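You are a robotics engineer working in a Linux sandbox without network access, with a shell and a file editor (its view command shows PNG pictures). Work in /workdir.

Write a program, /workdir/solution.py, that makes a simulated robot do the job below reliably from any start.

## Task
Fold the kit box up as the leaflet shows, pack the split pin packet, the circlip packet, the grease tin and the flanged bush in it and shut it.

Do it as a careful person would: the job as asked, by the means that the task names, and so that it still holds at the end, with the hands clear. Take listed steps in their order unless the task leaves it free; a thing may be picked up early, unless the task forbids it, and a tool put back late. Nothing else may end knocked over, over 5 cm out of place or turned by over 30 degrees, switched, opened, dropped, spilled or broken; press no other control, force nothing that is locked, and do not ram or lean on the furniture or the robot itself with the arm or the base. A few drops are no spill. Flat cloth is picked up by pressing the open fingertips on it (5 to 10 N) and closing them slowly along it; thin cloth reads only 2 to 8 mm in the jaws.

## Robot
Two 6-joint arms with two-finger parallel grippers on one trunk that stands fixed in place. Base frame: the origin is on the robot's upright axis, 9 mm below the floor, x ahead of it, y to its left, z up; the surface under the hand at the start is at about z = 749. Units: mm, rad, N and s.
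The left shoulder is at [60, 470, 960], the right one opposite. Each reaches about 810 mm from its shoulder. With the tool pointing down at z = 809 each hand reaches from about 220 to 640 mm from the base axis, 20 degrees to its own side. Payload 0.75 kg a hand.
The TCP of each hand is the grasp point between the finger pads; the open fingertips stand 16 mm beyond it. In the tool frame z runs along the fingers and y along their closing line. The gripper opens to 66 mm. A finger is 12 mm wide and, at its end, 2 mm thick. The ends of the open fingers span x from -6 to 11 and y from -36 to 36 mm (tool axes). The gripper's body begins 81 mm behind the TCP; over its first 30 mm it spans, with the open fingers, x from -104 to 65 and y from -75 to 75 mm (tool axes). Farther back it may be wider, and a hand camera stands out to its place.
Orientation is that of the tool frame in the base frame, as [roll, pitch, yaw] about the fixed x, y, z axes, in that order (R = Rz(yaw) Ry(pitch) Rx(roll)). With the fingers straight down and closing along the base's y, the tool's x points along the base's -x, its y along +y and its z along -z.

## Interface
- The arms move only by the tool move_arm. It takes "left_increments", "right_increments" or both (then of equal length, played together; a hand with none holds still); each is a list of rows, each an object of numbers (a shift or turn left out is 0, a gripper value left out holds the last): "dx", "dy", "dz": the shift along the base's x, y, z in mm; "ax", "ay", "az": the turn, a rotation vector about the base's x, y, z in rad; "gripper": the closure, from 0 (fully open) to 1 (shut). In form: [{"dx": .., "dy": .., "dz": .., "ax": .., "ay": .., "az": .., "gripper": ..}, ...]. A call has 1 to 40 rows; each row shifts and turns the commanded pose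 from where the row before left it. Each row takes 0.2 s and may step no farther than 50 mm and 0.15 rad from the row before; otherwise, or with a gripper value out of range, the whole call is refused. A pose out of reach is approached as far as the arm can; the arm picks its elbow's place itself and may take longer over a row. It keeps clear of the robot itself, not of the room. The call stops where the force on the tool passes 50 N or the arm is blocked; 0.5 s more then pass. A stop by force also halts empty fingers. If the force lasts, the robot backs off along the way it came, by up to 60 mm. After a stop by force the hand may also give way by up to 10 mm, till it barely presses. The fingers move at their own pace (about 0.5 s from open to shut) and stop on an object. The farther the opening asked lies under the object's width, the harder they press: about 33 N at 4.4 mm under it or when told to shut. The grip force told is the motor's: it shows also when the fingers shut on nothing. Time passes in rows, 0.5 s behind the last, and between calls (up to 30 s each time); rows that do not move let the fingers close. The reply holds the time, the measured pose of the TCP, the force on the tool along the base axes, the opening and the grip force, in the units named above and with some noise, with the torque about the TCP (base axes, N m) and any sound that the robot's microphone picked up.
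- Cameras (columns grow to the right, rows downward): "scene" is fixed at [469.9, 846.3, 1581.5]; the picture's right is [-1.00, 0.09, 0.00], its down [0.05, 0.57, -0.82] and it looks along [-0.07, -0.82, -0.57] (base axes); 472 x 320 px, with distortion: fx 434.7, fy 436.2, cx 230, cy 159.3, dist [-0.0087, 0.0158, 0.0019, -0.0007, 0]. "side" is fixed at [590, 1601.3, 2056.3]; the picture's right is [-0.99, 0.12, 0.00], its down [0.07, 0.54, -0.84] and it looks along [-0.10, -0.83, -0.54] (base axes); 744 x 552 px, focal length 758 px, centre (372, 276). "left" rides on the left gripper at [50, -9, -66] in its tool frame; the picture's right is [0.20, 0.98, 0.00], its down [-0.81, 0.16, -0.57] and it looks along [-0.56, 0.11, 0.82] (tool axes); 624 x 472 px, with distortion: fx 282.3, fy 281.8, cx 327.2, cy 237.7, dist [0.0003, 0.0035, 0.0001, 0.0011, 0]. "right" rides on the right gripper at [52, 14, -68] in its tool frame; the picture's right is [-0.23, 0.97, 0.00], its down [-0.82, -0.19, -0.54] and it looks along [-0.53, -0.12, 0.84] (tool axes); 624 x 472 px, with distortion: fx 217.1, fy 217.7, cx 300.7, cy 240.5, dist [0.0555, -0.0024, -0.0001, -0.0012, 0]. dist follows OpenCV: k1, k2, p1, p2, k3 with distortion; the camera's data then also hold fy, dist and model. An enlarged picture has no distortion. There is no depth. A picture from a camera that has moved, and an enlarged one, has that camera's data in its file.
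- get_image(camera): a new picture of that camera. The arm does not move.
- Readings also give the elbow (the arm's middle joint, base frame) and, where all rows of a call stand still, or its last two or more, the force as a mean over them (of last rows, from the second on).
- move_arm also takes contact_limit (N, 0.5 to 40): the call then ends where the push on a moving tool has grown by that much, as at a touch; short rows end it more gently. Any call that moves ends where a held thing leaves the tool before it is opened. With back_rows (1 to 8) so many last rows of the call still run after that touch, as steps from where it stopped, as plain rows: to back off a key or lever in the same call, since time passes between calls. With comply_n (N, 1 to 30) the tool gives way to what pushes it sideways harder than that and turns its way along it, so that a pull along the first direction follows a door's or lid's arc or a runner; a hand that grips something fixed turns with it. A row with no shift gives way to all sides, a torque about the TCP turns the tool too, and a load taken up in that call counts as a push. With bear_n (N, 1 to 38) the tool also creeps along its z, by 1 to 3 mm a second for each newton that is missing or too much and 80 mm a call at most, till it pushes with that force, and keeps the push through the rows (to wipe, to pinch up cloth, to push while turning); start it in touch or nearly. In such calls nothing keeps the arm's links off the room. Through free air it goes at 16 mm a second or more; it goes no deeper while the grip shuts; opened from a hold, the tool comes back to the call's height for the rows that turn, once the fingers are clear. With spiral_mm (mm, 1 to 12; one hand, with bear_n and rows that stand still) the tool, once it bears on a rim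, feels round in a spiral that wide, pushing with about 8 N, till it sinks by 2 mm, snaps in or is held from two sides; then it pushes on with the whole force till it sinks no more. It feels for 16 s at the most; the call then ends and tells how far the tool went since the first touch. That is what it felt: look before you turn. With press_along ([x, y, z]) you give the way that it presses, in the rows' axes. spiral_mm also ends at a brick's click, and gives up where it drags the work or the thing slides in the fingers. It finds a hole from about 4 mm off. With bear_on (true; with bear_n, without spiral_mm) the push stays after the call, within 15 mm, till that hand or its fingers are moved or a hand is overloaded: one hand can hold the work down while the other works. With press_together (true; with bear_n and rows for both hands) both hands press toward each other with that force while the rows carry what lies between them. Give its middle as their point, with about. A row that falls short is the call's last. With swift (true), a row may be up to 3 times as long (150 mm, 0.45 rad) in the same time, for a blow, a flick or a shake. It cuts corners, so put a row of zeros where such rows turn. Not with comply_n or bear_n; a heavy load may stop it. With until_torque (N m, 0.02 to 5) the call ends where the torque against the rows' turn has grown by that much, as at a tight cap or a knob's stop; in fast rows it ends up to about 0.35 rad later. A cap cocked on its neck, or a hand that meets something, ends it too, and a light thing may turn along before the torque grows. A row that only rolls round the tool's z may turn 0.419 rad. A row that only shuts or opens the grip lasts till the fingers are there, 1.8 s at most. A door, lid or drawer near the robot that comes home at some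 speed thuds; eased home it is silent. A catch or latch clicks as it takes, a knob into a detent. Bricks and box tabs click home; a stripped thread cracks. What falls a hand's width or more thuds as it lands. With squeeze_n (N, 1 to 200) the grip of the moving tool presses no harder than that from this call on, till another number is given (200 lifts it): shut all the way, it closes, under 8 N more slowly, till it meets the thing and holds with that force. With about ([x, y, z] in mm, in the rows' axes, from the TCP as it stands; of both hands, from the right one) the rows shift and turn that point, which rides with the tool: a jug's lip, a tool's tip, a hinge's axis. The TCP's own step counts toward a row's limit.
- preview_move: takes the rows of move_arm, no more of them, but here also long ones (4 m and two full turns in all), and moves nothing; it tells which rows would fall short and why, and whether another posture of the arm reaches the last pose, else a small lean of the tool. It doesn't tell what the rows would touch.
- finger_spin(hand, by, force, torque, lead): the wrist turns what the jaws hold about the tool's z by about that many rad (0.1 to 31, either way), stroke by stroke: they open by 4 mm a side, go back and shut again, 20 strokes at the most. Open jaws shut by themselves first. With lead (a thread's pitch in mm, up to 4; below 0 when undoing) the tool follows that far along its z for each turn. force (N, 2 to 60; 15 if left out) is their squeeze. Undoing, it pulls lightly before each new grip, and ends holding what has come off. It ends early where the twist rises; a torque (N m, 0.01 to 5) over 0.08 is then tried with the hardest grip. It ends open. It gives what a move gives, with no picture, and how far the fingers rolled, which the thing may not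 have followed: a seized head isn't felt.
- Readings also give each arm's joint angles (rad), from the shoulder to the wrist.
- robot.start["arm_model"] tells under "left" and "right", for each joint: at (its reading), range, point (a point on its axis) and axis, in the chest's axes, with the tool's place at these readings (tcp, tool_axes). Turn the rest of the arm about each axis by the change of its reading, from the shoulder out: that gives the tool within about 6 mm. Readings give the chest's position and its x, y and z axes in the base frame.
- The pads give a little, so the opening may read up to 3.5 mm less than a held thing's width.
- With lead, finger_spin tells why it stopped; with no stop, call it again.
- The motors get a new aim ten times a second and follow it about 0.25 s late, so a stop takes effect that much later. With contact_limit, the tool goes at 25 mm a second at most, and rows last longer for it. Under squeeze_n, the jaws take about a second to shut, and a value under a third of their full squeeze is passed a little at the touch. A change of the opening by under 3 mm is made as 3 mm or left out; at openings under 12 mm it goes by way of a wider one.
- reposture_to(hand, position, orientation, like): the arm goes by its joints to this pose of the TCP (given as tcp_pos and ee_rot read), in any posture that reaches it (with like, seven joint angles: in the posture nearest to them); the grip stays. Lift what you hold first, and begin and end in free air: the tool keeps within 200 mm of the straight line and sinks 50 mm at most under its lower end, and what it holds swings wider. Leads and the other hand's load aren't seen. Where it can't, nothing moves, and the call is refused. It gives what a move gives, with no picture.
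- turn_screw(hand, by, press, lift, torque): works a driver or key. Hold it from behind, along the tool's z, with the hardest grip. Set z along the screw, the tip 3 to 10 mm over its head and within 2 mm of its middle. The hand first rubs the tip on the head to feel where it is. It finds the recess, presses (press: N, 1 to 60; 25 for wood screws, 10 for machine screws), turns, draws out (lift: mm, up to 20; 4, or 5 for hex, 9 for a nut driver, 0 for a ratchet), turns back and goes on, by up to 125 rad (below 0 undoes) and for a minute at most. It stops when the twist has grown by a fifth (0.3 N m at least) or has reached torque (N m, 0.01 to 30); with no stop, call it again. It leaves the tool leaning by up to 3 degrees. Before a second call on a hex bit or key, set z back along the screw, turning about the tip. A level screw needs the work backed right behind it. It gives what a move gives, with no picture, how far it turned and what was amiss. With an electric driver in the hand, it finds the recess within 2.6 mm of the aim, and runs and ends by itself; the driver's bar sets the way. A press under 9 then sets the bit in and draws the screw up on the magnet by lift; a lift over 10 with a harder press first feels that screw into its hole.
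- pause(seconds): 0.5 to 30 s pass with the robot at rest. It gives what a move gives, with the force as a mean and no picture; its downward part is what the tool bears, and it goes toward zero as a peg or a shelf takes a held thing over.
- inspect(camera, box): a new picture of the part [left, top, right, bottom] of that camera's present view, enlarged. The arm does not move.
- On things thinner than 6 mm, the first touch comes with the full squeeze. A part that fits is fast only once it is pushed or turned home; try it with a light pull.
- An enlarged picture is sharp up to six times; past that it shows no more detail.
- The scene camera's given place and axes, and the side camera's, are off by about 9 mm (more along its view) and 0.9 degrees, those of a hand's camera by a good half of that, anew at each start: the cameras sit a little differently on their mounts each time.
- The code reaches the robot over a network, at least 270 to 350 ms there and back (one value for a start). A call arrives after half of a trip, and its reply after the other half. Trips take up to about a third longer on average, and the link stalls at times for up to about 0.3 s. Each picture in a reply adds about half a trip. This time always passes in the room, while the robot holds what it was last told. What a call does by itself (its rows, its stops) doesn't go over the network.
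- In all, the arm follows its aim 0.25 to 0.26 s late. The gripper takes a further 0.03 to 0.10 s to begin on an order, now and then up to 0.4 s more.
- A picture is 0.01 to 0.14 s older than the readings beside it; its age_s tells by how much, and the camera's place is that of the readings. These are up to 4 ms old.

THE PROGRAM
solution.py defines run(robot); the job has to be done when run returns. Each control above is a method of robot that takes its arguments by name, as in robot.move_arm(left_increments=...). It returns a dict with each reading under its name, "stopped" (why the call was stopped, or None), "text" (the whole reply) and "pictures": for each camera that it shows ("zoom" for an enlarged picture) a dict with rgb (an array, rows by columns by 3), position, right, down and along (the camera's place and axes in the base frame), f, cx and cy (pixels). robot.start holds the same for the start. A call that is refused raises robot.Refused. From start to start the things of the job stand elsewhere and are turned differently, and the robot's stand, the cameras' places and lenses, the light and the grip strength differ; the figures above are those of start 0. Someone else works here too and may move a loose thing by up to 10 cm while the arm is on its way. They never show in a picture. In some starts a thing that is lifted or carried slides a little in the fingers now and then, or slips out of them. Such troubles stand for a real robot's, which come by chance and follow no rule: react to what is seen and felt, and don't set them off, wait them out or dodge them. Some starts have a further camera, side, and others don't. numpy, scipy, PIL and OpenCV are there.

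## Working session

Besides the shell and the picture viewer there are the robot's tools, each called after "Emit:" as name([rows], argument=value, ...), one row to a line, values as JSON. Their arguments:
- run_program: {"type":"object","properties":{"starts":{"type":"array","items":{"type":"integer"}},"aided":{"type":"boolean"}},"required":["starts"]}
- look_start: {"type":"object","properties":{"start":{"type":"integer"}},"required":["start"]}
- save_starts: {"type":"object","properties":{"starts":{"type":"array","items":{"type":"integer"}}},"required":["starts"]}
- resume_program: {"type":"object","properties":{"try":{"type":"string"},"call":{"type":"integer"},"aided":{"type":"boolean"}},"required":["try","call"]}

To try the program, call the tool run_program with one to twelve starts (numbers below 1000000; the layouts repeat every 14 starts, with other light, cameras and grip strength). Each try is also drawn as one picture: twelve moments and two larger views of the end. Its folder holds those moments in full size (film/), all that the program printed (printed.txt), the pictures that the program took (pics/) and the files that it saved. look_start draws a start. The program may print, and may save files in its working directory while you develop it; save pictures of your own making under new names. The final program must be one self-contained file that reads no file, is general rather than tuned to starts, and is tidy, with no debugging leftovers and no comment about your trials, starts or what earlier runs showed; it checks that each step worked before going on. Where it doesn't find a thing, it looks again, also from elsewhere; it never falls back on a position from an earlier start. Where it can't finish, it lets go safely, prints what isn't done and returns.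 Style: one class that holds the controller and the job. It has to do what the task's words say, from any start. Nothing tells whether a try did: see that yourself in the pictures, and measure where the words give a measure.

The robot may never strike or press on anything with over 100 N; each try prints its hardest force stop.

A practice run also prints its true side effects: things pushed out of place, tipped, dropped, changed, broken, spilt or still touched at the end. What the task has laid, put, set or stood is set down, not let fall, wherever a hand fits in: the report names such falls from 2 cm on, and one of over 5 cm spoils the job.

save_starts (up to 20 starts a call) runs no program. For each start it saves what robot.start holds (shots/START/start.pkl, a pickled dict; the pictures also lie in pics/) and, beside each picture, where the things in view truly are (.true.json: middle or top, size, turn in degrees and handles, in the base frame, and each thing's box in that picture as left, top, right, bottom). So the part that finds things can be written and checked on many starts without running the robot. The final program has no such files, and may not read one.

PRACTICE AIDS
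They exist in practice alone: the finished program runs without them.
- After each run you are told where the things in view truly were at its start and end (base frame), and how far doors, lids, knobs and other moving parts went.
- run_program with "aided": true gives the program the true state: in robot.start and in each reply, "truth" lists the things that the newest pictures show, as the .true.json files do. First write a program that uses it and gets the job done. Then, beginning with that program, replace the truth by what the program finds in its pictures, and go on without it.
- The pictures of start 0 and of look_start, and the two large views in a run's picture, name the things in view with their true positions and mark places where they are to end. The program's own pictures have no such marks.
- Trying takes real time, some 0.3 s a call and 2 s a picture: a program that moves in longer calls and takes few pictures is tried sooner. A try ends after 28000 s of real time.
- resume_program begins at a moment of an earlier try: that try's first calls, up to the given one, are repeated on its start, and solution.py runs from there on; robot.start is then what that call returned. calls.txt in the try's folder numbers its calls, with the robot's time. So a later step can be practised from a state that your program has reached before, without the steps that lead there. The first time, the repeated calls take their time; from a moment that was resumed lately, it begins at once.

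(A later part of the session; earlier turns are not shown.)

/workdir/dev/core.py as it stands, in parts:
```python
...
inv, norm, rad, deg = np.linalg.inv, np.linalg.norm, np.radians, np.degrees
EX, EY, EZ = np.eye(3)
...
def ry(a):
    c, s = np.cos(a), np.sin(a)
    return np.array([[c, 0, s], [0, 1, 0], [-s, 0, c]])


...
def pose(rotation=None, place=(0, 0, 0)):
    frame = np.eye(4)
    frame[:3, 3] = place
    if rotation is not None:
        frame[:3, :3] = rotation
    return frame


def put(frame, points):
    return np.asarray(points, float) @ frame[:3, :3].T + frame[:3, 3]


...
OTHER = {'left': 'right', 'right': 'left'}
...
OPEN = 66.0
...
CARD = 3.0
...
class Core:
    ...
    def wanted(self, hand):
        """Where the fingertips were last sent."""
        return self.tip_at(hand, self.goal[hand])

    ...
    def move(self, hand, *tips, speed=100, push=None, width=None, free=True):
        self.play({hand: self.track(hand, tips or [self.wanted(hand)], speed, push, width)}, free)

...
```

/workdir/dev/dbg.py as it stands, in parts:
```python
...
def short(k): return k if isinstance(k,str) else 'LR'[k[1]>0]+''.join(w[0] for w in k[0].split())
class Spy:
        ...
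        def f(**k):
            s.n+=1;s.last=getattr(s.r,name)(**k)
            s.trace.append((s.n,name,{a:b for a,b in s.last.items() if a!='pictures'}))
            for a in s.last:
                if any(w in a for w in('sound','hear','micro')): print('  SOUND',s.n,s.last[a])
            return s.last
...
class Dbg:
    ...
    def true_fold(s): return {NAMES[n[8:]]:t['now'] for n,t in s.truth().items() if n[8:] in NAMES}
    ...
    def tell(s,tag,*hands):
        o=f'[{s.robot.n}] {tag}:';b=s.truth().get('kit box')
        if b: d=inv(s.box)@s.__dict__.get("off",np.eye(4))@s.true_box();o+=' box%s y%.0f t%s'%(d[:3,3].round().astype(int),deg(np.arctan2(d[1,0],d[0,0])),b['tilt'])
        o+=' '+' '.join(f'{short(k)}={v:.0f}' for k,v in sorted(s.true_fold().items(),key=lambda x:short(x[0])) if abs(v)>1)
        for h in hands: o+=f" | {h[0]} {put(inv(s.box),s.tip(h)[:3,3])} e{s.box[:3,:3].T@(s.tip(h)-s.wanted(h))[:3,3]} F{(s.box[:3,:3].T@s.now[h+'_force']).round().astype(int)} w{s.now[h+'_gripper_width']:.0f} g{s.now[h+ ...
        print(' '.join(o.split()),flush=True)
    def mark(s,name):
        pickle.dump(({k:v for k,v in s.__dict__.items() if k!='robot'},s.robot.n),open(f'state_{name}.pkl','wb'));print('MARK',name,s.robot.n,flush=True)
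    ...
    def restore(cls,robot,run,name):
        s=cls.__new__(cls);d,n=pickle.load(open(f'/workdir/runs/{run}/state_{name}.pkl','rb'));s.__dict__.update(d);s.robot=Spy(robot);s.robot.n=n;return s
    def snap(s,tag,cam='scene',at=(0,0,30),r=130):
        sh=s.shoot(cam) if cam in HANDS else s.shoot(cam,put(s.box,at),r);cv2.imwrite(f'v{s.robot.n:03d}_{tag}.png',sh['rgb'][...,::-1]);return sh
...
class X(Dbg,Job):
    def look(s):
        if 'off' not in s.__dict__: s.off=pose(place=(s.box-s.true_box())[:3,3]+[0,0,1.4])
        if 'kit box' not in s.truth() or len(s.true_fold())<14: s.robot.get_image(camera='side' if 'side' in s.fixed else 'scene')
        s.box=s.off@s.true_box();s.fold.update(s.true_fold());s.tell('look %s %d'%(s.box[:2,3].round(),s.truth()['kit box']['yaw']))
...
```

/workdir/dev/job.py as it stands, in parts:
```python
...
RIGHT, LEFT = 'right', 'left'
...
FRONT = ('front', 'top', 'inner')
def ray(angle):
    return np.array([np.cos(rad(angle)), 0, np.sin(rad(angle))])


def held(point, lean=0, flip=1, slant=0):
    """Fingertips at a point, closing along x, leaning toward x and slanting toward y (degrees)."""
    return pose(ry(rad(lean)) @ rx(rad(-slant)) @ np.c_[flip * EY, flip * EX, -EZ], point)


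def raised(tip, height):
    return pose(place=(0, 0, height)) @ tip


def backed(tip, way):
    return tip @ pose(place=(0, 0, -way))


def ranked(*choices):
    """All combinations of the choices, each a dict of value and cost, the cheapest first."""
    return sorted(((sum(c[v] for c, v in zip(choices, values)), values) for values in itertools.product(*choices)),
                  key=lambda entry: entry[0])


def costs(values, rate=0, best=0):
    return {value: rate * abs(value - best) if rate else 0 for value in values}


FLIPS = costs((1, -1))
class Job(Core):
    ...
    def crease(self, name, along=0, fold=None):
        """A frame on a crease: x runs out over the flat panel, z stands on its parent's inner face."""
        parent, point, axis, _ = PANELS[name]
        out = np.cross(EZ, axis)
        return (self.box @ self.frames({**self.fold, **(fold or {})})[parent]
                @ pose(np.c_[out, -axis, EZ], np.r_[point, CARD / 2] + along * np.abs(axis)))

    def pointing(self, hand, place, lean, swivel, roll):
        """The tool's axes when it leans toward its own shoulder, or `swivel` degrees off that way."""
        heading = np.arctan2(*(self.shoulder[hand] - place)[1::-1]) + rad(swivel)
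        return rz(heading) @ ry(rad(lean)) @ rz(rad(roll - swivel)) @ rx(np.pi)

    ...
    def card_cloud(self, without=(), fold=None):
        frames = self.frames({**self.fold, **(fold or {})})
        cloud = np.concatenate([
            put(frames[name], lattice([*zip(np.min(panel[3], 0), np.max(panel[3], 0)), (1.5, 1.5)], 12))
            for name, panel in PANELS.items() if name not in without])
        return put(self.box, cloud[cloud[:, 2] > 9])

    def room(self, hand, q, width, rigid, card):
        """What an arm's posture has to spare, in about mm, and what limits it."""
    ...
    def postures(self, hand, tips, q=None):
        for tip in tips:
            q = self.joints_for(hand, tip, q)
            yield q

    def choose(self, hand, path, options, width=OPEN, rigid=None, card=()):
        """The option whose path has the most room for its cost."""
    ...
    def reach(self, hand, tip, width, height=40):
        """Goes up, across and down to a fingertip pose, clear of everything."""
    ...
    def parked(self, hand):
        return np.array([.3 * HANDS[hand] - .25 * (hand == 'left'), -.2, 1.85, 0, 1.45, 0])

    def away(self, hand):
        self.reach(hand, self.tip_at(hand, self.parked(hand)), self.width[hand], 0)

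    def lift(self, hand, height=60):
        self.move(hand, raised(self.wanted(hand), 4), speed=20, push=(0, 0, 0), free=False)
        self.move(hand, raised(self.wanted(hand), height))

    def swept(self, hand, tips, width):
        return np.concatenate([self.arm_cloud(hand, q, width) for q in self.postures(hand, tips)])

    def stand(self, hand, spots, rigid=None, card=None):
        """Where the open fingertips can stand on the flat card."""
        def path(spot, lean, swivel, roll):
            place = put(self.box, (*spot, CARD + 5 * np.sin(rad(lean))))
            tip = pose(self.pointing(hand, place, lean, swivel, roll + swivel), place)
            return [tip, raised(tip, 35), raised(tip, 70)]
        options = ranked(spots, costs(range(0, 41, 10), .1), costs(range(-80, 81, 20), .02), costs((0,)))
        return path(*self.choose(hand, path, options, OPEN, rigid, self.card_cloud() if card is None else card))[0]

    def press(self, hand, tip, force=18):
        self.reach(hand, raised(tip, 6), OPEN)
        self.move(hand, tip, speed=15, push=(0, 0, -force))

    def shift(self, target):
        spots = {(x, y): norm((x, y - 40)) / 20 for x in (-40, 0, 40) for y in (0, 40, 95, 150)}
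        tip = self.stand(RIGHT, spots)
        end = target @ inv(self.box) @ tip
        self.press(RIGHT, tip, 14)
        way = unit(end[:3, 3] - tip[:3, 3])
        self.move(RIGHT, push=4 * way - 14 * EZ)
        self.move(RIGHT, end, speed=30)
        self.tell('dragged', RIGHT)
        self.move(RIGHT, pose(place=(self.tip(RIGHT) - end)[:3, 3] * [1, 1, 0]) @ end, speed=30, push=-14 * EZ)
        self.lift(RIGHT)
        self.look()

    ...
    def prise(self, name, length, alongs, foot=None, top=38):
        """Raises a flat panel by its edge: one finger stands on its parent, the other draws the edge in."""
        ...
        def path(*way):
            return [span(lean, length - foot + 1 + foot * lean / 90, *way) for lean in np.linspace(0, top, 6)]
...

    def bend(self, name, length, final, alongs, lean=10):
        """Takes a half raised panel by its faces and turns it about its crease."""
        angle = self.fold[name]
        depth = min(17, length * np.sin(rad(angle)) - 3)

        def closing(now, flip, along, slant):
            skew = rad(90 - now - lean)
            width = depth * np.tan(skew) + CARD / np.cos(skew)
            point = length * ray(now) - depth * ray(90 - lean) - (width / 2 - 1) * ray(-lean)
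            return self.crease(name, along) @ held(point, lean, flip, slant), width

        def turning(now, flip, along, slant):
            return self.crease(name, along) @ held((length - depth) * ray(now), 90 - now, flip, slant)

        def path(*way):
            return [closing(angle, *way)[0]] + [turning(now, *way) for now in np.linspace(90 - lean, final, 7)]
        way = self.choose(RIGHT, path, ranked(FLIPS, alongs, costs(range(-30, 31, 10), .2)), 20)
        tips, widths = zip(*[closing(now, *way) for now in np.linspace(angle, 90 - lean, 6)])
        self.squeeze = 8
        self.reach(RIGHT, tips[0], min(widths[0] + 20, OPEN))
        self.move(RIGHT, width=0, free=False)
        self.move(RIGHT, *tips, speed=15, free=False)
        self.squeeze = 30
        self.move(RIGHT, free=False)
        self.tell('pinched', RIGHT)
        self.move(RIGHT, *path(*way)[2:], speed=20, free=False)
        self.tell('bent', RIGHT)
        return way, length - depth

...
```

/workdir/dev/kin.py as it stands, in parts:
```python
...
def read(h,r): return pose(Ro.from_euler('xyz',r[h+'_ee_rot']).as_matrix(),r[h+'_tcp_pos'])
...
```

Emit:
resume_program(try="026_start2", call=90, aided=true)

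```text
start 2: the program ran to its end; ended at 204 s after 12 calls; force stops 0; side effects: none; picture: runs/032_start2/film.png
truly, at the start (base frame, mm): kit box middle [290.0, -85.0, 749.0], turned -145.0 degrees; split pin packet middle [535.0, 150.0, 761.0], turned 52.0 degrees; kit box inside top [291.0, -86.0, 751.0], turned -145.0 degrees; circlip packet middle [494.0, 91.0, 761.0], turned -48.0 degrees; grease tin middle [477.0, 223.0, 760.0], turned 92.0 degrees; flanged bush middle [405.0, 114.0, 760.0], turned 146.0 degrees; kit box back wall middle [345.0, -164.0, 749.0], turned to -0.0 degrees (shut 90.0, open 0.0); kit box left side middle [393.0, -12.0, 749.0], turned to 0.0 degrees (shut 90.0, open 0.0); kit box left back ear middle [448.0, -91.0, 749.0], turned to 0.0 degrees (shut 90.0, open 0.0); kit box front wall middle [234.0, -6.0, 749.0], turned to -0.0 degrees (shut 90.0, open 0.0); kit box left front ear middle [337.0, 67.0, 749.0], turned to -0.0 degrees (shut 90.0, open 0.0); kit box wall top middle [218.0, 17.0, 749.0], turned to -0.0 degrees (shut 90.0, open 0.0); kit box lid middle [397.0, -238.0, 749.0], turned to -0.0 degrees (shut 90.0, open 0.0); kit box right side middle [186.0, -157.0, 749.0], turned to 0.0 degrees (shut 90.0, open 0.0); kit box right back ear middle [242.0, -236.0, 749.0], turned to 0.0 degrees (shut 90.0, open 0.0); kit box left lid wing middle [494.0, -174.0, 749.0], turned to 0.0 degrees (shut 90.0, open 0.0)
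truly, at the end (base frame, mm): kit box middle [386.0, -183.0, 749.0], turned -133.0 degrees; split pin packet middle [535.0, 150.0, 761.0], turned 52.0 degrees; kit box inside top [387.0, -185.0, 751.0], turned -133.0 degrees; circlip packet middle [494.0, 91.0, 761.0], turned -48.0 degrees; grease tin middle [477.0, 223.0, 760.0], turned 92.0 degrees; flanged bush middle [405.0, 114.0, 760.0], turned 146.0 degrees; kit box left side middle [470.0, -92.0, 758.0], turned to 19.7 degrees (shut 90.0, open 0.0); kit box left back ear middle [541.0, -157.0, 758.0], turned to 0.0 degrees (shut 90.0, open 0.0); kit box left front ear middle [398.0, -26.0, 758.0], turned to 0.0 degrees (shut 90.0, open 0.0); kit box back wall middle [457.0, -249.0, 749.0], turned to -0.0 degrees (shut 90.0, open 0.0); kit box front wall middle [315.0, -118.0, 749.0], turned to 0.1 degrees (shut 90.0, open 0.0); kit box left lid wing middle [604.0, -227.0, 749.0], turned to 0.0 degrees (shut 90.0, open 0.0); kit box wall top middle [294.0, -99.0, 749.0], turned to 0.0 degrees (shut 90.0, open 0.0); kit box inner wall middle [274.0, -81.0, 749.0], turned to 0.0 degrees (shut 90.0, open 0.0); kit box lid middle [524.0, -310.0, 749.0], turned to 0.0 degrees (shut 90.0, open 0.0); service kit tray middle [470.0, 145.0, 754.0], turned -133.0 degrees
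truly, parts that move: kit box back wall turns from 90 (shut) to 0 (open) degrees: -0 at the start, -0 to -0 on the way, -0 at the end; kit box left side turns from 90 (shut) to 0 (open) degrees: 0 at the start, 0 to 45.5 on the way, 19.7 at the end; kit box left back ear turns from 90 (shut) to 0 (open) degrees: 0 at the start, 0 to 0 on the way, 0 at the end; kit box front wall turns from 90 (shut) to 0 (open) degrees: -0 at the start, -0 to 0.1 on the way, 0.1 at the end; kit box left front ear turns from 90 (shut) to 0 (open) degrees: -0 at the start, -0 to -0 on the way, 0 at the end; kit box wall top turns from 90 (shut) to 0 (open) degrees: -0 at the start, -0 to -0 on the way, 0 at the end; kit box lid turns from 90 (shut) to 0 (open) degrees: -0 at the start, -0 to -0 on the way, 0 at the end; kit box right side turns from 90 (shut) to 0 (open) degrees: 0 at the start, 0 to 0 on the way, 0 at the end
  choose r (1, 0, -10) limits 10
[96] caught: box[-3 0 0] y-0 t0 | r [-123.5 1.5 2. ] e[ 0.2 1.5 -0.4] F[-1 0 21] w58 g9
[97] prised: box[0 0 0] y-0 t0 Ls=46 | r [-114. 1.8 20.4] e[-0.3 1.8 -1.7] F[-5 2 11] w51 g5
[102] look [ 391. -181.] -133: box[0 0 0] y-0 t0 Ls=20
ERROR RuntimeError("the right hand has no room {'limits': 70}") [('run', 6), ('fold_side', 241), ('bend', 217), ('choose', 110)]
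```

```bash
cd /workdir && cat > tmp/off.py <<'E'
import sys;sys.path[:0]=['/workdir/dev']
from dbg import *
def load(run,name):
    s=X.__new__(X);s.__dict__.update(pickle.load(open(f'/workdir/runs/{run}/state_{name}.pkl','rb'))[0]);return s
np.set_printoptions(precision=2)
E
cat > tmp/a.py <<'E'
from off import *
s=load('026_start2','placed');n=('side',-1)
for flip,sl in((1,-10),(-1,-10),(1,20),(-1,20)):
    print(flip,sl)
    for q in s.postures(R,[s.crease(n)@held(33*ray(a),90-a,flip,sl) for a in np.linspace(80,138,7)]): print(q)
E
python3 tmp/a.py
```

```text
1 -10
[0.67 1.1  0.64 0.15 1.62 1.49]
[0.66 0.88 1.06 0.19 1.26 1.41]
[0.64 0.75 1.34 0.25 0.96 1.31]
[0.63 0.65 1.57 0.39 0.69 1.14]
[0.61 0.59 1.75 0.7  0.45 0.8 ]
[ 0.6   0.58  1.9   1.46  0.33 -0.  ]
[ 0.58  0.6   2.02  2.21  0.46 -0.79]
-1 -10
[ 0.68  1.09  0.66  0.16  1.62 -1.64]
[ 0.67  0.88  1.07  0.19  1.26 -1.72]
[ 0.66  0.74  1.35  0.25  0.96 -1.82]
[ 0.65  0.64  1.58  0.38  0.68 -1.98]
[ 0.63  0.59  1.76  0.69  0.44 -2.32]
[ 0.62  0.57  1.92  1.48  0.32 -3.15]
[ 0.6   0.59  2.03  2.25  0.45 -3.96]
1 20
[ 0.86  1.06  0.75 -0.34  1.55  1.69]
[ 0.86  0.87  1.11 -0.37  1.23  1.82]
[ 0.87  0.74  1.38 -0.45  0.95  1.96]
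[ 0.87  0.65  1.59 -0.6   0.7   2.18]
[ 0.87  0.6   1.77 -0.94  0.49  2.57]
[ 0.88  0.58  1.92 -1.59  0.41  3.28]
[ 0.88  0.61  2.03 -2.2   0.53  3.95]
-1 20
[ 0.87  1.06  0.75 -0.33  1.55 -1.44]
[ 0.88  0.88  1.11 -0.37  1.23 -1.31]
[ 0.88  0.75  1.37 -0.45  0.95 -1.16]
[ 0.89  0.66  1.59 -0.61  0.71 -0.94]
[ 0.89  0.61  1.76 -0.94  0.5  -0.55]
[ 0.9   0.59  1.91 -1.58  0.42  0.14]
[ 0.9   0.62  2.02 -2.17  0.53  0.79]
```

```bash
cd /workdir && python3 - <<'E'
s=open('dev/job.py').read()
s=s.replace("def bend(self, name, length, final, alongs, lean=10):","def bend(self, name, length, final, alongs):")
s=s.replace("def closing(now, flip, along, slant):","def closing(now, flip, along, slant, lean):")
s=s.replace("return [closing(angle, *way)[0]] + [turning(now, *way) for now in np.linspace(90 - lean, final, 7)]","return [closing(angle, *way)[0]] + [turning(now, *way[:3]) for now in np.linspace(90 - way[3], final, 7)]")
s=s.replace("costs(range(-30, 31, 10), .2)), 20)","costs(range(-30, 31, 10), .2), costs((10, 5, 0), .2, 10)), 20)")
s=s.replace("np.linspace(angle, 90 - lean, 6)","np.linspace(angle, 90 - way[3], 6)").replace("return way, length - depth","return way[:3], length - depth")
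open('dev/job.py','w').write(s)
E
```

```text
(no output)
```

Emit:
resume_program(try="026_start2", call=90, aided=true)

```text
start 2: the program ran to its end; ended at 317 s after 47 calls; force stops 0; side effects: none; picture: runs/033_start2/film.png
truly, at the start (base frame, mm): kit box middle [290.0, -85.0, 749.0], turned -145.0 degrees; split pin packet middle [535.0, 150.0, 761.0], turned 52.0 degrees; kit box inside top [291.0, -86.0, 751.0], turned -145.0 degrees; circlip packet middle [494.0, 91.0, 761.0], turned -48.0 degrees; grease tin middle [477.0, 223.0, 760.0], turned 92.0 degrees; flanged bush middle [405.0, 114.0, 760.0], turned 146.0 degrees; kit box back wall middle [345.0, -164.0, 749.0], turned to -0.0 degrees (shut 90.0, open 0.0); kit box left side middle [393.0, -12.0, 749.0], turned to 0.0 degrees (shut 90.0, open 0.0); kit box left back ear middle [448.0, -91.0, 749.0], turned to 0.0 degrees (shut 90.0, open 0.0); kit box front wall middle [234.0, -6.0, 749.0], turned to -0.0 degrees (shut 90.0, open 0.0); kit box left front ear middle [337.0, 67.0, 749.0], turned to -0.0 degrees (shut 90.0, open 0.0); kit box wall top middle [218.0, 17.0, 749.0], turned to -0.0 degrees (shut 90.0, open 0.0); kit box lid middle [397.0, -238.0, 749.0], turned to -0.0 degrees (shut 90.0, open 0.0); kit box right side middle [186.0, -157.0, 749.0], turned to 0.0 degrees (shut 90.0, open 0.0); kit box right back ear middle [242.0, -236.0, 749.0], turned to 0.0 degrees (shut 90.0, open 0.0); kit box left lid wing middle [494.0, -174.0, 749.0], turned to 0.0 degrees (shut 90.0, open 0.0)
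truly, at the end (base frame, mm): kit box middle [387.0, -183.0, 749.0], turned -133.0 degrees; split pin packet middle [535.0, 150.0, 761.0], turned 52.0 degrees; kit box inside top [389.0, -184.0, 751.0], turned -133.0 degrees; circlip packet middle [494.0, 91.0, 761.0], turned -48.0 degrees; grease tin middle [477.0, 223.0, 760.0], turned 92.0 degrees; flanged bush middle [405.0, 114.0, 760.0], turned 146.0 degrees; kit box right side middle [315.0, -261.0, 774.0], turned to 78.9 degrees (shut 90.0, open 0.0); kit box right back ear middle [385.0, -326.0, 773.0], turned to -1.2 degrees (shut 90.0, open 0.0); kit box right front ear middle [243.0, -195.0, 773.0], turned to -1.2 degrees (shut 90.0, open 0.0); kit box back wall middle [458.0, -248.0, 749.0], turned to -0.0 degrees (shut 90.0, open 0.0); kit box front wall middle [316.0, -118.0, 749.0], turned to 0.2 degrees (shut 90.0, open 0.0); kit box wall top middle [296.0, -99.0, 750.0], turned to -0.0 degrees (shut 90.0, open 0.0); kit box right lid wing middle [449.0, -397.0, 750.0], turned to 0.7 degrees (shut 90.0, open 0.0); kit box inner wall middle [276.0, -80.0, 750.0], turned to -0.0 degrees (shut 90.0, open 0.0); kit box left side middle [459.0, -105.0, 774.0], turned to 80.4 degrees (shut 90.0, open 0.0); kit box lid middle [525.0, -310.0, 749.0], turned to 0.0 degrees (shut 90.0, open 0.0)
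truly, parts that move: kit box back wall turns from 90 (shut) to 0 (open) degrees: -0 at the start, -0 to 0.6 on the way, -0 at the end; kit box left side turns from 90 (shut) to 0 (open) degrees: 0 at the start, 0 to 137.5 on the way, 80.4 at the end; kit box left back ear turns from 90 (shut) to 0 (open) degrees: 0 at the start, -4.5 to 0 on the way, -1.3 at the end; kit box front wall turns from 90 (shut) to 0 (open) degrees: -0 at the start, -0 to 0.6 on the way, 0.2 at the end; kit box left front ear turns from 90 (shut) to 0 (open) degrees: -0 at the start, -4.3 to -0 on the way, -1.2 at the end; kit box wall top turns from 90 (shut) to 0 (open) degrees: -0 at the start, -0 to -0 on the way, -0 at the end; kit box lid turns from 90 (shut) to 0 (open) degrees: -0 at the start, -0 to 0.1 on the way, 0 at the end; kit box right side turns from 90 (shut) to 0 (open) degrees: 0 at the start, 0 to 136.6 on the way, 78.9 at the end
  choose r (1, 0, -10) limits 10
[96] caught: box[-3 0 0] y-0 t0 | r [-123.4 2. 2.1] e[ 0.3 2. -0.3] F[ 2 -1 18] w58 g8
[97] prised: box[0 0 0] y-0 t0 Ls=18 | r [-105.5 1.6 9.9] e[ 8.2 1.6 -12.2] F[ 1 -1 4] w17 g0
[102] look [ 387. -185.] -132: box[0 0 0] y0 t0 Ls=18
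  choose r (1, 0, -10, 0) limits 12
[110] pinched: box[17 4 3] y2 t1 Ls=64 Rs=1 | r [-101.2 -1.2 38.2] e[-0.2 -1.2 0.1] F[-2 0 -1] w7 g16
[111] bent: box[-5 4 1] y0 t0 Lbe=-3 Lfe=-2 Ls=137 Rs=1 | r [-77.4 2. 27.1] e[-3.1 2. 1.1] F[0 1 2] w2 g32
[116] look [ 388. -185.] -132: box[0 0 0] y0 t0 Lbe=-1 Lfe=-1 Ls=80 Rs=1
  choose r (1, 0, 0)  18
[120] caught: box[1 0 0] y0 t0 Ls=80 Rs=1 | r [123.6 -0.4 2.2] e[-0.1 -0.4 0.7] F[ 1 0 18] w58 g9
[121] prised: box[ 1 -1 0] y0 t0 Ls=80 Rs=50 | r [114.3 -0.2 20.5] e[ 0.5 -0.2 -0.9] F[10 0 22] w54 g5
[126] look [ 390. -183.] -132: box[0 0 0] y0 t0 Ls=80 Rs=21
  choose r (-1, 0, 0, 5) limits 15
[131] pinched: box[-20 0 2] y0 t1 Ls=80 Rs=56 | r [104.4 -0.7 35.9] e[ 0.4 -0.7 -0.2] F[1 0 1] w7 g18
[132] bent: box[-2 -1 0] y0 t0 Lbe=-1 Lfe=-1 Ls=80 Rbe=-1 Rfe=-1 Rs=136 | r [73.6 0.3 26.9] e[-2.1 0.3 2.2] F[ 3 -1 6] w2 g32
[137] look [ 392. -181.] -133: box[0 0 0] y-0 t0 Ls=80 Rbe=-1 Rfe=-1 Rs=79
MARK sides 137
```

```bash
cd /workdir && cat >> dev/job.py <<'E'

    # ------------------------------------------------------------------ one hand holds, one pushes

    def pressing(self, hand):
        return self.push[hand][2] < -5

    def clear(self, hand):
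        if self.pressing(hand):
            self.lift(hand)
        if np.abs(self.goal[hand] - self.parked(hand)).max() > .05:
            self.away(hand)

    def team_up(self, hands, points, options, spots, moving, folds):
        """Sets one hand on the card and returns the other with its closed fingertips' way through points."""
        card = self.card_cloud(moving)
        sweep = np.concatenate([self.card_cloud(fold=fold) for fold in folds])

        def stroke(hand, rigid):
            def path(*way):
                return [pose(self.pointing(hand, points[0], *way), point) for point in [points[0] + 50 * EZ, *points]]
            return path(*self.choose(hand, path, options, 0, rigid, card))[1:]

        for hand in hands:
            holder = OTHER[hand]
            try:
                if self.pressing(holder) and self.room(holder, self.goal[holder], OPEN, (), sweep)[0] > 0:
                    return hand, stroke(hand, None)
            except RuntimeError as error:
                print('  ', error)
        for hand in hands:
            holder = OTHER[hand]
            try:
                tips = stroke(hand, self.things)
                stand = self.stand(holder, spots, self.swept(hand, [raised(tips[0], 60)] + tips, 0), sweep)
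            except RuntimeError as error:
                print('  ', error)
                continue
            self.clear(hand)
            if self.pressing(holder):
                self.lift(holder)
            self.press(holder, stand)
            return hand, tips
        raise RuntimeError('the hands have no room')

    def fold_ear(self, name):
        side, start = ('side', name[1]), self.fold[name]
        folds = [{name: angle, side: np.interp(angle, (0, 60), (self.fold[side], 90))}
                 for angle in np.linspace(start - 35, 132, 9)]
        points = [put(self.crease(name, 2 * name[1], fold), 40 * ray(fold[name])) for fold in folds]
        options = ranked(costs(range(0, 46, 15), .15), costs((-60, -30, 0, 30, 60, 180), .01), costs((-90, -45, 0, 45, 90), .01))
        spots = {(x, y): norm(put(self.box, (x, y, 0)) - points[4]) / 100
                 for x in (-60, -20, 20, 60) for y in (-145, -100, -50, 0, 50, 100, 150)}
        hand, tips = self.team_up((RIGHT, LEFT), points, options, spots, [name], folds[2::2])
        self.reach(hand, tips[0], 0)
        self.move(hand, *tips[1:], speed=45, free=False)
        self.tell('ear', hand)
        self.move(hand, *tips[-2:3:-1], speed=60, free=False)
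        self.move(hand, raised(self.wanted(hand), 50))
        self.look()

    def push_front(self):
        start = np.array([self.fold[name] for name in FRONT])
        stages = np.r_[np.linspace(start, (80, 25, 25), 5), np.linspace((88, 30, 30), (90, 50, 50), 4)]
        folds = [dict(zip(FRONT, stage)) for stage in stages]
        points = []
        for fold, stage in zip(folds, stages):
            edge = put(self.crease('inner', -65, fold), 47 * ray(fold['inner']))
            frame = self.crease('front')[:3, :3]
            angle = max(stage.sum(), 90)
            points.append(edge - frame @ (18 * ray(angle) + 5 * ray(angle + 90)))
        points.insert(0, points[0] + frame @ (22 * EX))
        options = ranked(costs(range(25, 56, 10), .1, 45), costs(range(-60, 61, 20), .02), costs((-90, -45, 0, 45, 90), .01))
        spots = {(x, y): abs(x + 20) / 40 for x in (-50, -20, 20, 50) for y in (20, 50, 100, 150)}
        hand, tips = self.team_up((LEFT,), points, options, spots, FRONT, folds[::2])
        self.reach(hand, tips[0], 0)
        for k in (3, 6, 9):
            self.move(hand, *tips[k - 2:k + 1], speed=40, free=False)
            self.tell('front', hand)
            self.snap('f')
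E
cat > solution.py <<'E'
import sys;sys.path[:0]=['/workdir/dev']
from dbg import *
@guarded
def run(robot):
    s=X.restore(robot,'033_start2','sides')
    for n in (('back ear',-1),('back ear',1),('front ear',1),('front ear',-1)): s.fold_ear(n)
    s.clear(L);s.clear(R);s.snap('e')
    s.mark('ears')
    al=costs((-85,-25,0,25,85),.02)
    s.prise('inner',47.1,al);way,r=s.bend('inner',47.1,135,al)
    s.snap('e')
E
python3 - <<'E'
s=open('/workdir/dev/dbg.py').read()
s=s.replace('''o+=' '+' '.join(f'{short(k)}={v:.0f}' for k,v in sorted(s.true_fold().items(),key=lambda x:short(x[0])) if abs(v)>1)''','''old=s.__dict__.setdefault('told',{});new={k:v for k,v in s.true_fold().items() if abs(v-old.get(k,0))>1.5};old.update(new)
        o+=' '+' '.join(f'{short(k)}={v:.0f}' for k,v in sorted(new.items(),key=lambda x:short(x[0])))''')
open('/workdir/dev/dbg.py','w').write(s)
E
sed -i '$d' solution.py; sed -i '$d' solution.py
```

```text
(no output)
```

Emit:
resume_program(try="033_start2", call=137, aided=true)

```text
start 2: the program ran to its end; ended at 440 s after 62 calls; force stops 0; side effects: none; picture: runs/034_start2/film.png
truly, at the start (base frame, mm): kit box middle [290.0, -85.0, 749.0], turned -145.0 degrees; split pin packet middle [535.0, 150.0, 761.0], turned 52.0 degrees; kit box inside top [291.0, -86.0, 751.0], turned -145.0 degrees; circlip packet middle [494.0, 91.0, 761.0], turned -48.0 degrees; grease tin middle [477.0, 223.0, 760.0], turned 92.0 degrees; flanged bush middle [405.0, 114.0, 760.0], turned 146.0 degrees; kit box back wall middle [345.0, -164.0, 749.0], turned to -0.0 degrees (shut 90.0, open 0.0); kit box left side middle [393.0, -12.0, 749.0], turned to 0.0 degrees (shut 90.0, open 0.0); kit box left back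 ear middle [448.0, -91.0, 749.0], turned to 0.0 degrees (shut 90.0, open 0.0); kit box front wall middle [234.0, -6.0, 749.0], turned to -0.0 degrees (shut 90.0, open 0.0); kit box left front ear middle [337.0, 67.0, 749.0], turned to -0.0 degrees (shut 90.0, open 0.0); kit box wall top middle [218.0, 17.0, 749.0], turned to -0.0 degrees (shut 90.0, open 0.0); kit box lid middle [397.0, -238.0, 749.0], turned to -0.0 degrees (shut 90.0, open 0.0); kit box right side middle [186.0, -157.0, 749.0], turned to 0.0 degrees (shut 90.0, open 0.0); kit box right back ear middle [242.0, -236.0, 749.0], turned to 0.0 degrees (shut 90.0, open 0.0); kit box left lid wing middle [494.0, -174.0, 749.0], turned to 0.0 degrees (shut 90.0, open 0.0)
truly, at the end (base frame, mm): kit box middle [410.0, -194.0, 749.0], turned -128.0 degrees; split pin packet middle [535.0, 150.0, 761.0], turned 52.0 degrees; kit box inside top [412.0, -195.0, 751.0], turned -128.0 degrees; circlip packet middle [494.0, 91.0, 761.0], turned -48.0 degrees; grease tin middle [477.0, 223.0, 760.0], turned 92.0 degrees; flanged bush middle [405.0, 114.0, 760.0], turned 146.0 degrees; kit box right back ear middle [421.0, -336.0, 773.0], turned to 0.1 degrees (shut 90.0, open 0.0); kit box right side middle [345.0, -277.0, 774.0], turned to 80.7 degrees (shut 90.0, open 0.0); kit box right lid wing middle [489.0, -403.0, 750.0], turned to 0.7 degrees (shut 90.0, open 0.0); kit box right front ear middle [269.0, -216.0, 774.0], turned to 1.1 degrees (shut 90.0, open 0.0); kit box back wall middle [486.0, -254.0, 749.0], turned to 0.1 degrees (shut 90.0, open 0.0); service kit tray middle [470.0, 145.0, 754.0], turned -133.0 degrees; kit box lid middle [558.0, -310.0, 749.0], turned to -0.0 degrees (shut 90.0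, open 0.0); kit box leaflet middle [583.0, -604.0, 880.0], turned -129.0 degrees; kit box front wall middle [335.0, -135.0, 749.0], turned to -0.2 degrees (shut 90.0, open 0.0); kit box left back ear middle [550.0, -172.0, 774.0], turned to 3.4 degrees (shut 90.0, open 0.0)
truly, parts that move: kit box back wall turns from 90 (shut) to 0 (open) degrees: -0 at the start, -0.8 to 0.8 on the way, 0.1 at the end; kit box left side turns from 90 (shut) to 0 (open) degrees: 0 at the start, 0 to 137.5 on the way, 81.5 at the end; kit box left back ear turns from 90 (shut) to 0 (open) degrees: 0 at the start, -4.5 to 5.8 on the way, 3.4 at the end; kit box front wall turns from 90 (shut) to 0 (open) degrees: -0 at the start, -3.4 to 0.7 on the way, -0.2 at the end; kit box left front ear turns from 90 (shut) to 0 (open) degrees: -0 at the start, -4.3 to 18.2 on the way, 6.7 at the end; kit box wall top turns from 90 (shut) to 0 (open) degrees: -0 at the start, -0.2 to 1.9 on the way, 0.5 at the end; kit box lid turns from 90 (shut) to 0 (open) degrees: -0 at the start, -0 to 0.1 on the way, -0 at the end; kit box right side turns from 90 (shut) to 0 (open) degrees: 0 at the start, 0 to 136.6 on the way, 80.7 at the end
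  choose r (15, 30, 0)  18
  choose l ((-20, -145), 20, 0, 0)  18
[150] ear: box[18 -2 0] y-5 t0 Lbe=2 Ls=116 | r [-72.3 47.4 30. ] e[-0.6 6. 1.3] F[4 0 2] w0 g25
[153] look [ 378. -194.] -138: box[0 0 0] y-0 t0 Lbe=4 Ls=82
  choose r (0, 0, 0)  18
[158] ear: box[-14 1 0] y4 t0 Rs=128 | r [72.5 42. 30.1] e[0.7 0.6 1.4] F[-3 1 -1] w0 g25
[161] look [ 391. -185.] -134: box[0 0 0] y-0 t0 Rbe=2 Rs=81
  choose r (30, 60, -90) thing 3
[167] ear: box[-21 7 0] y4 t0 Rbe=0 Rs=125 | r [ 72.3 -42.4 29. ] e[ 0.5 -1. 0.3] F[-1 1 0] w0 g25
[170] look [ 410. -176.] -130: box[0 0 0] y0 t0 Rs=81
   the right hand has no room {'thing': 96, 'limits': 15, 'wrist': 5, 'card': 4}
  choose r (15, 0, 0)  18
   the left hand has no room {'limits': 1032, 'thing': 195, 'platform': 31, 'wrist': 2}
  choose l (30, 0, 0) limits 11
  choose r ((-20, 100), 0, 0, 0)  18
[187] ear: box[ 9 18 1] y1 t1 Lfe=18 Ls=104 front=-3 top=2 | l [-89.1 -39. 26.6] e[-17.4 2.5 -2.1] F[-6 -9 2] w0 g25
[190] look [ 417. -194.] -128: box[0 0 0] y0 t0 Lfe=7 Ls=82 front=-0
MARK ears 199
```

```bash
cd /workdir
python3 - <<'E'
s=open('dev/job.py').read()
a=s.index("    def stand(self");b=s.index("    def shift(self")
s=s[:a]+'''    def stand(self, hand, spots, width, rigid=None, card=None):
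        """Where the fingertips can stand on the flat card; open, they stand level."""
        def path(spot, lean, swivel, roll):
            place = put(self.box, (*spot, CARD))
            axes = self.pointing(hand, place, lean, swivel, roll + swivel)
            tip = pose(axes, place + (5 * abs(axes[2, 0]) + 2 * abs(axes[2, 1])) * EZ)
            return [tip, raised(tip, 35), raised(tip, 70)]
        options = ranked(spots, costs((0, 15, 25, 35, 45), .1), costs(range(-60, 61, 30), .02),
                         costs((0,) if width else (-135, -90, -45, 0, 45, 90, 135), .01))
        return path(*self.choose(hand, path, options, width, rigid, self.card_cloud() if card is None else card))[0]

    def press(self, hand, tip, width, force=14):
        self.reach(hand, raised(tip, 6), width)
        self.move(hand, tip, speed=15, push=(0, 0, -force))

'''+s[b:]
s=s.replace("tip = self.stand(RIGHT, spots)","tip = self.stand(RIGHT, spots, OPEN)").replace("self.press(RIGHT, tip, 14)","self.press(RIGHT, tip, OPEN)")
a=s.index("    def team_up(self");b=s.index("    def push_front(self")
s=s[:a]+'''    def team_up(self, hand, path, options, width, spots, moving, folds):
        """Chooses a way for one hand, and sets the other on the card where it is out of that way."""
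        holder, card = OTHER[hand], self.card_cloud(moving)
        sweep = np.concatenate([self.card_cloud(fold=fold) for fold in folds])
        if self.pressing(holder) and self.room(holder, self.goal[holder], 0, (), sweep)[0] > 0:
            try:
                return self.choose(hand, path, options, width, None, card)
            except RuntimeError as error:
                print('  ', error)
        for _ in range(3):
            way = self.choose(hand, path, options, width, self.things, card)
            try:
                stand = self.stand(holder, spots, 0, self.swept(hand, path(*way), width), sweep)
            except RuntimeError as error:
                print('  ', error)
                options = [option for option in options if option[1] != way]
                continue
            self.clear(hand)
            if self.pressing(holder):
                self.lift(holder)
            self.press(holder, stand, 0)
            return way
        raise RuntimeError('the hands have no room')

    def fold_ear(self, name):
        side, start = ('side', name[1]), self.fold[name]
        folds = [{name: angle, side: np.interp(angle, (0, 90), (self.fold[side], 84))}
                 for angle in np.linspace(start, 138, 9)]

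        def path(flip, radius):
            tips = [self.crease(name, 4 * name[1], fold) @ pose(ry(-rad(fold[name]))) for fold in folds]
            up = np.sign(tips[0][2, 1])
            tips = [tip @ pose(np.c_[flip * up * EX, flip * EZ, -up * EY], radius * EX) for tip in tips]
            return [raised(tips[0], 50)] + tips + [raised(tips[5], 50)]
        corner = self.crease(name)[:3, 3]
        spots = {(x, y): max(0, 220 - norm(put(self.box, (x, y, 0)) - corner)) / 40
                 for x in (-80, -40, 0, 40, 80) for y in (-160, -100, -40, 30)}
        tips = path(*self.team_up(RIGHT, path, ranked(FLIPS, costs((40, 32), .2, 40)), 20, spots, [name, side], folds[::2]))[1:-1]
        self.squeeze = 30
        self.reach(RIGHT, tips[0], 40)
        self.move(RIGHT, width=0, free=False)
        self.tell('ear', RIGHT)
        self.move(RIGHT, *tips[1:], speed=35, free=False)
        self.tell('ear', RIGHT)
        self.robot.pause(seconds=4)
        self.move(RIGHT, *tips[-2:4:-1], speed=35, free=False)
        self.move(RIGHT, width=30, free=False)
        self.move(RIGHT, raised(self.wanted(RIGHT), 50))
        self.look()

'''+s[b:]
s=s.replace('''        hand, tips = self.team_up((LEFT,), points, options, spots, FRONT, folds[::2])
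''','''
        def path(*way):
            return [pose(self.pointing(LEFT, points[0], *way), point) for point in [points[0] + 50 * EZ, *points]]
        hand, tips = LEFT, path(*self.team_up(LEFT, path, options, 0, spots, FRONT, folds[::2]))[1:]
''')
open('dev/job.py','w').write(s)
E
python3 -c "
import numpy as np
EX,EY,EZ=np.eye(3)
for up in (1,-1): print(np.linalg.det(np.c_[up*EX,EZ,-up*EY]))"
```

```text
1.0
1.0
```

Emit:
resume_program(try="033_start2", call=137, aided=true)

```text
start 2: the program ran to its end; ended at 490 s after 73 calls; force stops 0; side effects: none; picture: runs/035_start2/film.png
truly, at the start (base frame, mm): kit box middle [290.0, -85.0, 749.0], turned -145.0 degrees; split pin packet middle [535.0, 150.0, 761.0], turned 52.0 degrees; kit box inside top [291.0, -86.0, 751.0], turned -145.0 degrees; circlip packet middle [494.0, 91.0, 761.0], turned -48.0 degrees; grease tin middle [477.0, 223.0, 760.0], turned 92.0 degrees; flanged bush middle [405.0, 114.0, 760.0], turned 146.0 degrees; kit box back wall middle [345.0, -164.0, 749.0], turned to -0.0 degrees (shut 90.0, open 0.0); kit box left side middle [393.0, -12.0, 749.0], turned to 0.0 degrees (shut 90.0, open 0.0); kit box left back ear middle [448.0, -91.0, 749.0], turned to 0.0 degrees (shut 90.0, open 0.0); kit box front wall middle [234.0, -6.0, 749.0], turned to -0.0 degrees (shut 90.0, open 0.0); kit box left front ear middle [337.0, 67.0, 749.0], turned to -0.0 degrees (shut 90.0, open 0.0); kit box wall top middle [218.0, 17.0, 749.0], turned to -0.0 degrees (shut 90.0, open 0.0); kit box lid middle [397.0, -238.0, 749.0], turned to -0.0 degrees (shut 90.0, open 0.0); kit box right side middle [186.0, -157.0, 749.0], turned to 0.0 degrees (shut 90.0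, open 0.0); kit box right back ear middle [242.0, -236.0, 749.0], turned to 0.0 degrees (shut 90.0, open 0.0); kit box left lid wing middle [494.0, -174.0, 749.0], turned to 0.0 degrees (shut 90.0, open 0.0)
truly, at the end (base frame, mm): kit box middle [387.0, -183.0, 750.0], turned -133.0 degrees; split pin packet middle [535.0, 150.0, 761.0], turned 52.0 degrees; kit box inside top [388.0, -184.0, 751.0], turned -133.0 degrees; circlip packet middle [494.0, 91.0, 761.0], turned -48.0 degrees; grease tin middle [477.0, 223.0, 760.0], turned 92.0 degrees; flanged bush middle [405.0, 114.0, 760.0], turned 146.0 degrees; kit box right back ear middle [387.0, -291.0, 778.0], turned to 79.1 degrees (shut 90.0, open 0.0); kit box right side middle [315.0, -260.0, 774.0], turned to 81.1 degrees (shut 90.0, open 0.0); kit box right lid wing middle [448.0, -397.0, 750.0], turned to 0.7 degrees (shut 90.0, open 0.0); kit box right front ear middle [281.0, -189.0, 779.0], turned to 79.6 degrees (shut 90.0, open 0.0); kit box back wall middle [458.0, -248.0, 749.0], turned to 0.2 degrees (shut 90.0, open 0.0); kit box lid middle [524.0, -310.0, 749.0], turned to 0.0 degrees (shut 90.0, open 0.0); kit box leaflet middle [566.0, -571.0, 880.0], turned -135.0 degrees; kit box left back ear middle [493.0, -175.0, 777.0], turned to 80.5 degrees (shut 90.0, open 0.0); service kit tray middle [470.0, 145.0, 754.0], turned -133.0 degrees; kit box lid flap middle [588.0, -369.0, 749.0], turned to 0.0 degrees (shut 90.0, open 0.0)
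truly, parts that move: kit box back wall turns from 90 (shut) to 0 (open) degrees: -0 at the start, -0.8 to 0.3 on the way, 0.2 at the end; kit box left side turns from 90 (shut) to 0 (open) degrees: 0 at the start, 0 to 84.6 on the way, 81.9 at the end; kit box left back ear turns from 90 (shut) to 0 (open) degrees: 0 at the start, -1.3 to 138.9 on the way, 80.5 at the end; kit box front wall turns from 90 (shut) to 0 (open) degrees: -0 at the start, -3 to 0.2 on the way, -1 at the end; kit box left front ear turns from 90 (shut) to 0 (open) degrees: -0 at the start, -2 to 136.3 on the way, 79 at the end; kit box wall top turns from 90 (shut) to 0 (open) degrees: -0 at the start, -0.1 to 1.2 on the way, 0.4 at the end; kit box lid turns from 90 (shut) to 0 (open) degrees: -0 at the start, -0 to 0.2 on the way, 0 at the end; kit box right side turns from 90 (shut) to 0 (open) degrees: 0 at the start, 0 to 84.3 on the way, 81.1 at the end
  choose r (1, 32) limits 1
  choose l ((-80, -160), 15, 0, 0)  18
[150] ear: box[-1 1 4] y1 t0 Ls=80 front=-3 inner=2 | r [-108.7 100.6 33.7] e[-1.6 0.4 3.6] F[ 5 -2 -3] w2 g32
[151] ear: box[-1 1 1] y-0 t0 Lbe=139 Ls=85 front=-0 inner=0 | r [-84.3 45.6 32.8] e[-1.1 1.1 -0. ] F[7 0 1] w2 g32
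[156] look [ 393. -181.] -133: box[0 0 0] y-0 t0 Lbe=80 Ls=82
  choose r (1, 40)  18
[161] ear: box[0 0 0] y1 t0 Rbe=-2 Rs=79 | r [107.5 107.4 29.7] e[-0.4 -0.8 -0.3] F[ 2 -1 2] w2 g32
[162] ear: box[0 0 1] y1 t0 Rbe=137 Rs=84 | r [79.1 42.8 33.4] e[1.2 4.4 0. ] F[-2 4 -2] w2 g32
[167] look [ 393. -181.] -132: box[0 0 0] y0 t0 Rbe=79 Rs=81
  choose r (-1, 32) thing 3
[171] ear: box[0 0 0] y0 t0 | r [ 106.4 -101. 30.2] e[-0.4 -0.8 -0. ] F[-2 -2 0] w2 g32
[172] ear: box[ 1 -1 0] y-1 t0 Rfe=137 Rs=83 | r [ 83. -43.8 32.5] e[-0.2 0.6 -0.2] F[-3 0 -1] w2 g32
[177] look [ 392. -181.] -133: box[0 0 0] y-0 t0 Rfe=80 Rs=81
   the right hand has no room {'thing': 4}
  choose r (-1, 40) limits 10
   the left hand has no room {'limits': 1958, 'platform': 585, 'thing': 934, 'wrist': 23}
  choose r (-1, 32) limits 10
  choose l ((-40, -160), 45, 30, 45) thing 0
[196] ear: box[0 0 0] y-0 t0 Lfe=-2 | r [-105.9 -99.2 29.9] e[ 0.6 1. -0.4] F[-5 -1 -1] w2 g32
[197] ear: box[0 0 0] y-0 t0 Lfe=136 Ls=83 front=-2 | r [-82.3 -44.3 33.6] e[0.9 0.1 0.8] F[3 0 1] w2 g32
[202] look [ 392. -181.] -133: box[0 0 0] y-0 t0 Lfe=79
MARK ears 210
```

```bash
cd /workdir && cat > solution.py <<'E'
import sys;sys.path[:0]=['/workdir/dev']
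from dbg import *
@guarded
def run(robot):
    s=X.restore(robot,'035_start2','ears')
    al=costs((-85,-25,0,25,85),.02)
    s.prise('inner',47.1,al);way,r=s.bend('inner',47.1,90,al)
    flip,along,slant=way
    fs=[dict(zip(FRONT,f)) for f in np.linspace((0,45,45),(55,40,40),6)]
    s.move(R,*[s.crease('inner',along,f)@held(r*ray(f['inner']),90-f['inner'],flip,slant) for f in fs],speed=25,free=False);s.tell('lifted',R);s.snap('a')
    fs=[dict(zip(FRONT,f)) for f in np.linspace((55,40,40),(30,25,25),4)]
    s.move(R,*[s.crease('inner',along,f)@held(r*ray(f['inner']),90-f['inner'],flip,slant) for f in fs],speed=25,free=False)
    s.move(R,width=30,free=False);s.move(R,backed(s.wanted(R),40));s.look();s.mark('inner')
    s.push_front();s.mark('pushed')
E
```

```text
(no output)
```

Emit:
resume_program(try="035_start2", call=210, aided=true)

```text
start 2: the program ran to its end; ended at 558 s after 28 calls; force stops 1, the hardest at 68 N; side effects: kit box lid is still touched; picture: runs/036_start2/film.png
truly, at the start (base frame, mm): kit box middle [290.0, -85.0, 749.0], turned -145.0 degrees; split pin packet middle [535.0, 150.0, 761.0], turned 52.0 degrees; kit box inside top [291.0, -86.0, 751.0], turned -145.0 degrees; circlip packet middle [494.0, 91.0, 761.0], turned -48.0 degrees; grease tin middle [477.0, 223.0, 760.0], turned 92.0 degrees; flanged bush middle [405.0, 114.0, 760.0], turned 146.0 degrees; kit box back wall middle [345.0, -164.0, 749.0], turned to -0.0 degrees (shut 90.0, open 0.0); kit box left side middle [393.0, -12.0, 749.0], turned to 0.0 degrees (shut 90.0, open 0.0); kit box left back ear middle [448.0, -91.0, 749.0], turned to 0.0 degrees (shut 90.0, open 0.0); kit box front wall middle [234.0, -6.0, 749.0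], turned to -0.0 degrees (shut 90.0, open 0.0); kit box left front ear middle [337.0, 67.0, 749.0], turned to -0.0 degrees (shut 90.0, open 0.0); kit box wall top middle [218.0, 17.0, 749.0], turned to -0.0 degrees (shut 90.0, open 0.0); kit box lid middle [397.0, -238.0, 749.0], turned to -0.0 degrees (shut 90.0, open 0.0); kit box right side middle [186.0, -157.0, 749.0], turned to 0.0 degrees (shut 90.0, open 0.0); kit box right back ear middle [242.0, -236.0, 749.0], turned to 0.0 degrees (shut 90.0, open 0.0); kit box left lid wing middle [494.0, -174.0, 749.0], turned to 0.0 degrees (shut 90.0, open 0.0)
truly, at the end (base frame, mm): kit box middle [387.0, -182.0, 749.0], turned -133.0 degrees; split pin packet middle [535.0, 150.0, 761.0], turned 52.0 degrees; kit box inside top [389.0, -183.0, 751.0], turned -133.0 degrees; circlip packet middle [494.0, 91.0, 761.0], turned -48.0 degrees; grease tin middle [477.0, 223.0, 760.0], turned 92.0 degrees; flanged bush middle [405.0, 114.0, 760.0], turned 146.0 degrees; kit box lid middle [525.0, -309.0, 749.0], turned to 0.0 degrees (shut 90.0, open 0.0); kit box back wall middle [458.0, -248.0, 749.0], turned to -0.0 degrees (shut 90.0, open 0.0); kit box inner wall middle [276.0, -80.0, 753.0], turned to -1.2 degrees (shut 90.0, open 0.0); kit box left back ear middle [494.0, -174.0, 777.0], turned to 80.4 degrees (shut 90.0, open 0.0); kit box left lid wing middle [606.0, -226.0, 749.0], turned to 0.5 degrees (shut 90.0, open 0.0); kit box wall top middle [296.0, -98.0, 750.0], turned to 8.4 degrees (shut 90.0, open 0.0); kit box right back ear middle [388.0, -290.0, 778.0], turned to 79.0 degrees (shut 90.0, open 0.0); kit box lid flap middle [589.0, -368.0, 749.0], turned to 0.0 degrees (shut 90.0, open 0.0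); kit box front wall middle [317.0, -117.0, 749.0], turned to -0.0 degrees (shut 90.0, open 0.0); kit box left front ear middle [385.0, -76.0, 778.0], turned to 78.9 degrees (shut 90.0, open 0.0)
truly, parts that move: kit box back wall turns from 90 (shut) to 0 (open) degrees: -0 at the start, -0.8 to 0.3 on the way, -0 at the end; kit box left side turns from 90 (shut) to 0 (open) degrees: 0 at the start, 0 to 84.6 on the way, 81.9 at the end; kit box left back ear turns from 90 (shut) to 0 (open) degrees: 0 at the start, -1.3 to 138.9 on the way, 80.4 at the end; kit box front wall turns from 90 (shut) to 0 (open) degrees: -0 at the start, -3 to 0.2 on the way, -0 at the end; kit box left front ear turns from 90 (shut) to 0 (open) degrees: -0 at the start, -2 to 136.3 on the way, 78.9 at the end; kit box wall top turns from 90 (shut) to 0 (open) degrees: -0 at the start, -0.1 to 27.9 on the way, 8.4 at the end; kit box lid turns from 90 (shut) to 0 (open) degrees: -0 at the start, -0 to 0.2 on the way, 0 at the end; kit box right side turns from 90 (shut) to 0 (open) degrees: 0 at the start, 0 to 84.3 on the way, 81.1 at the end
  choose r (1, 25, -10) card 13
[214] caught: box[ 0 -7 -1] y-0 t0 front=-0 | r [ 26.6 -152.4 1.4] e[ 1.6 -4.6 0.1] F[ 0 -1 20] w55 g6
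[215] prised: box[ 0 -6 -1] y-0 t0 inner=15 top=28 | r [ 26.4 -144.8 18.9] e[ 1.4 -7.2 -1.9] F[ 2 -5 19] w52 g8
[220] look [ 392. -180.] -133: box[0 0 0] y-0 t0 inner=-1 top=8
  choose r (1, -25, 0, 10)  18
[225] pinched: box[0 0 0] y-0 t0 | r [ -24.9 -129. 53.3] e[ 0.1 -0.4 -0.3] F[-2 0 -2] w0 g24
[226] bent: box[0 0 0] y-0 t0 | r [ -25.1 -121.1 52.9] e[-0.1 -1. -0.2] F[-4 -1 -1] w0 g25
[227] lifted: box[0 0 0] y-0 t0 | r [-25.1 -63.8 84. ] e[-0.1 -0.8 -0.9] F[ 3 -2 1] w0 g25
[232] look [ 392. -180.] -133: box[0 0 0] y-0 t0
MARK inner 232
  choose l (35, -20, 0) wrist 9
  choose r ((-20, 150), 0, 0, 0)  18
ERROR RuntimeError('a move fell short (stopped in row 1 (left hand): the force on the tool passed its limit at 68 N (the readings are from after the stop); the commanded pose is now the measured one)') [('run', 14), ('push_front', 325), ('reach', 133), ('settle', 309), ('play', 43), ('play', 263)]
```

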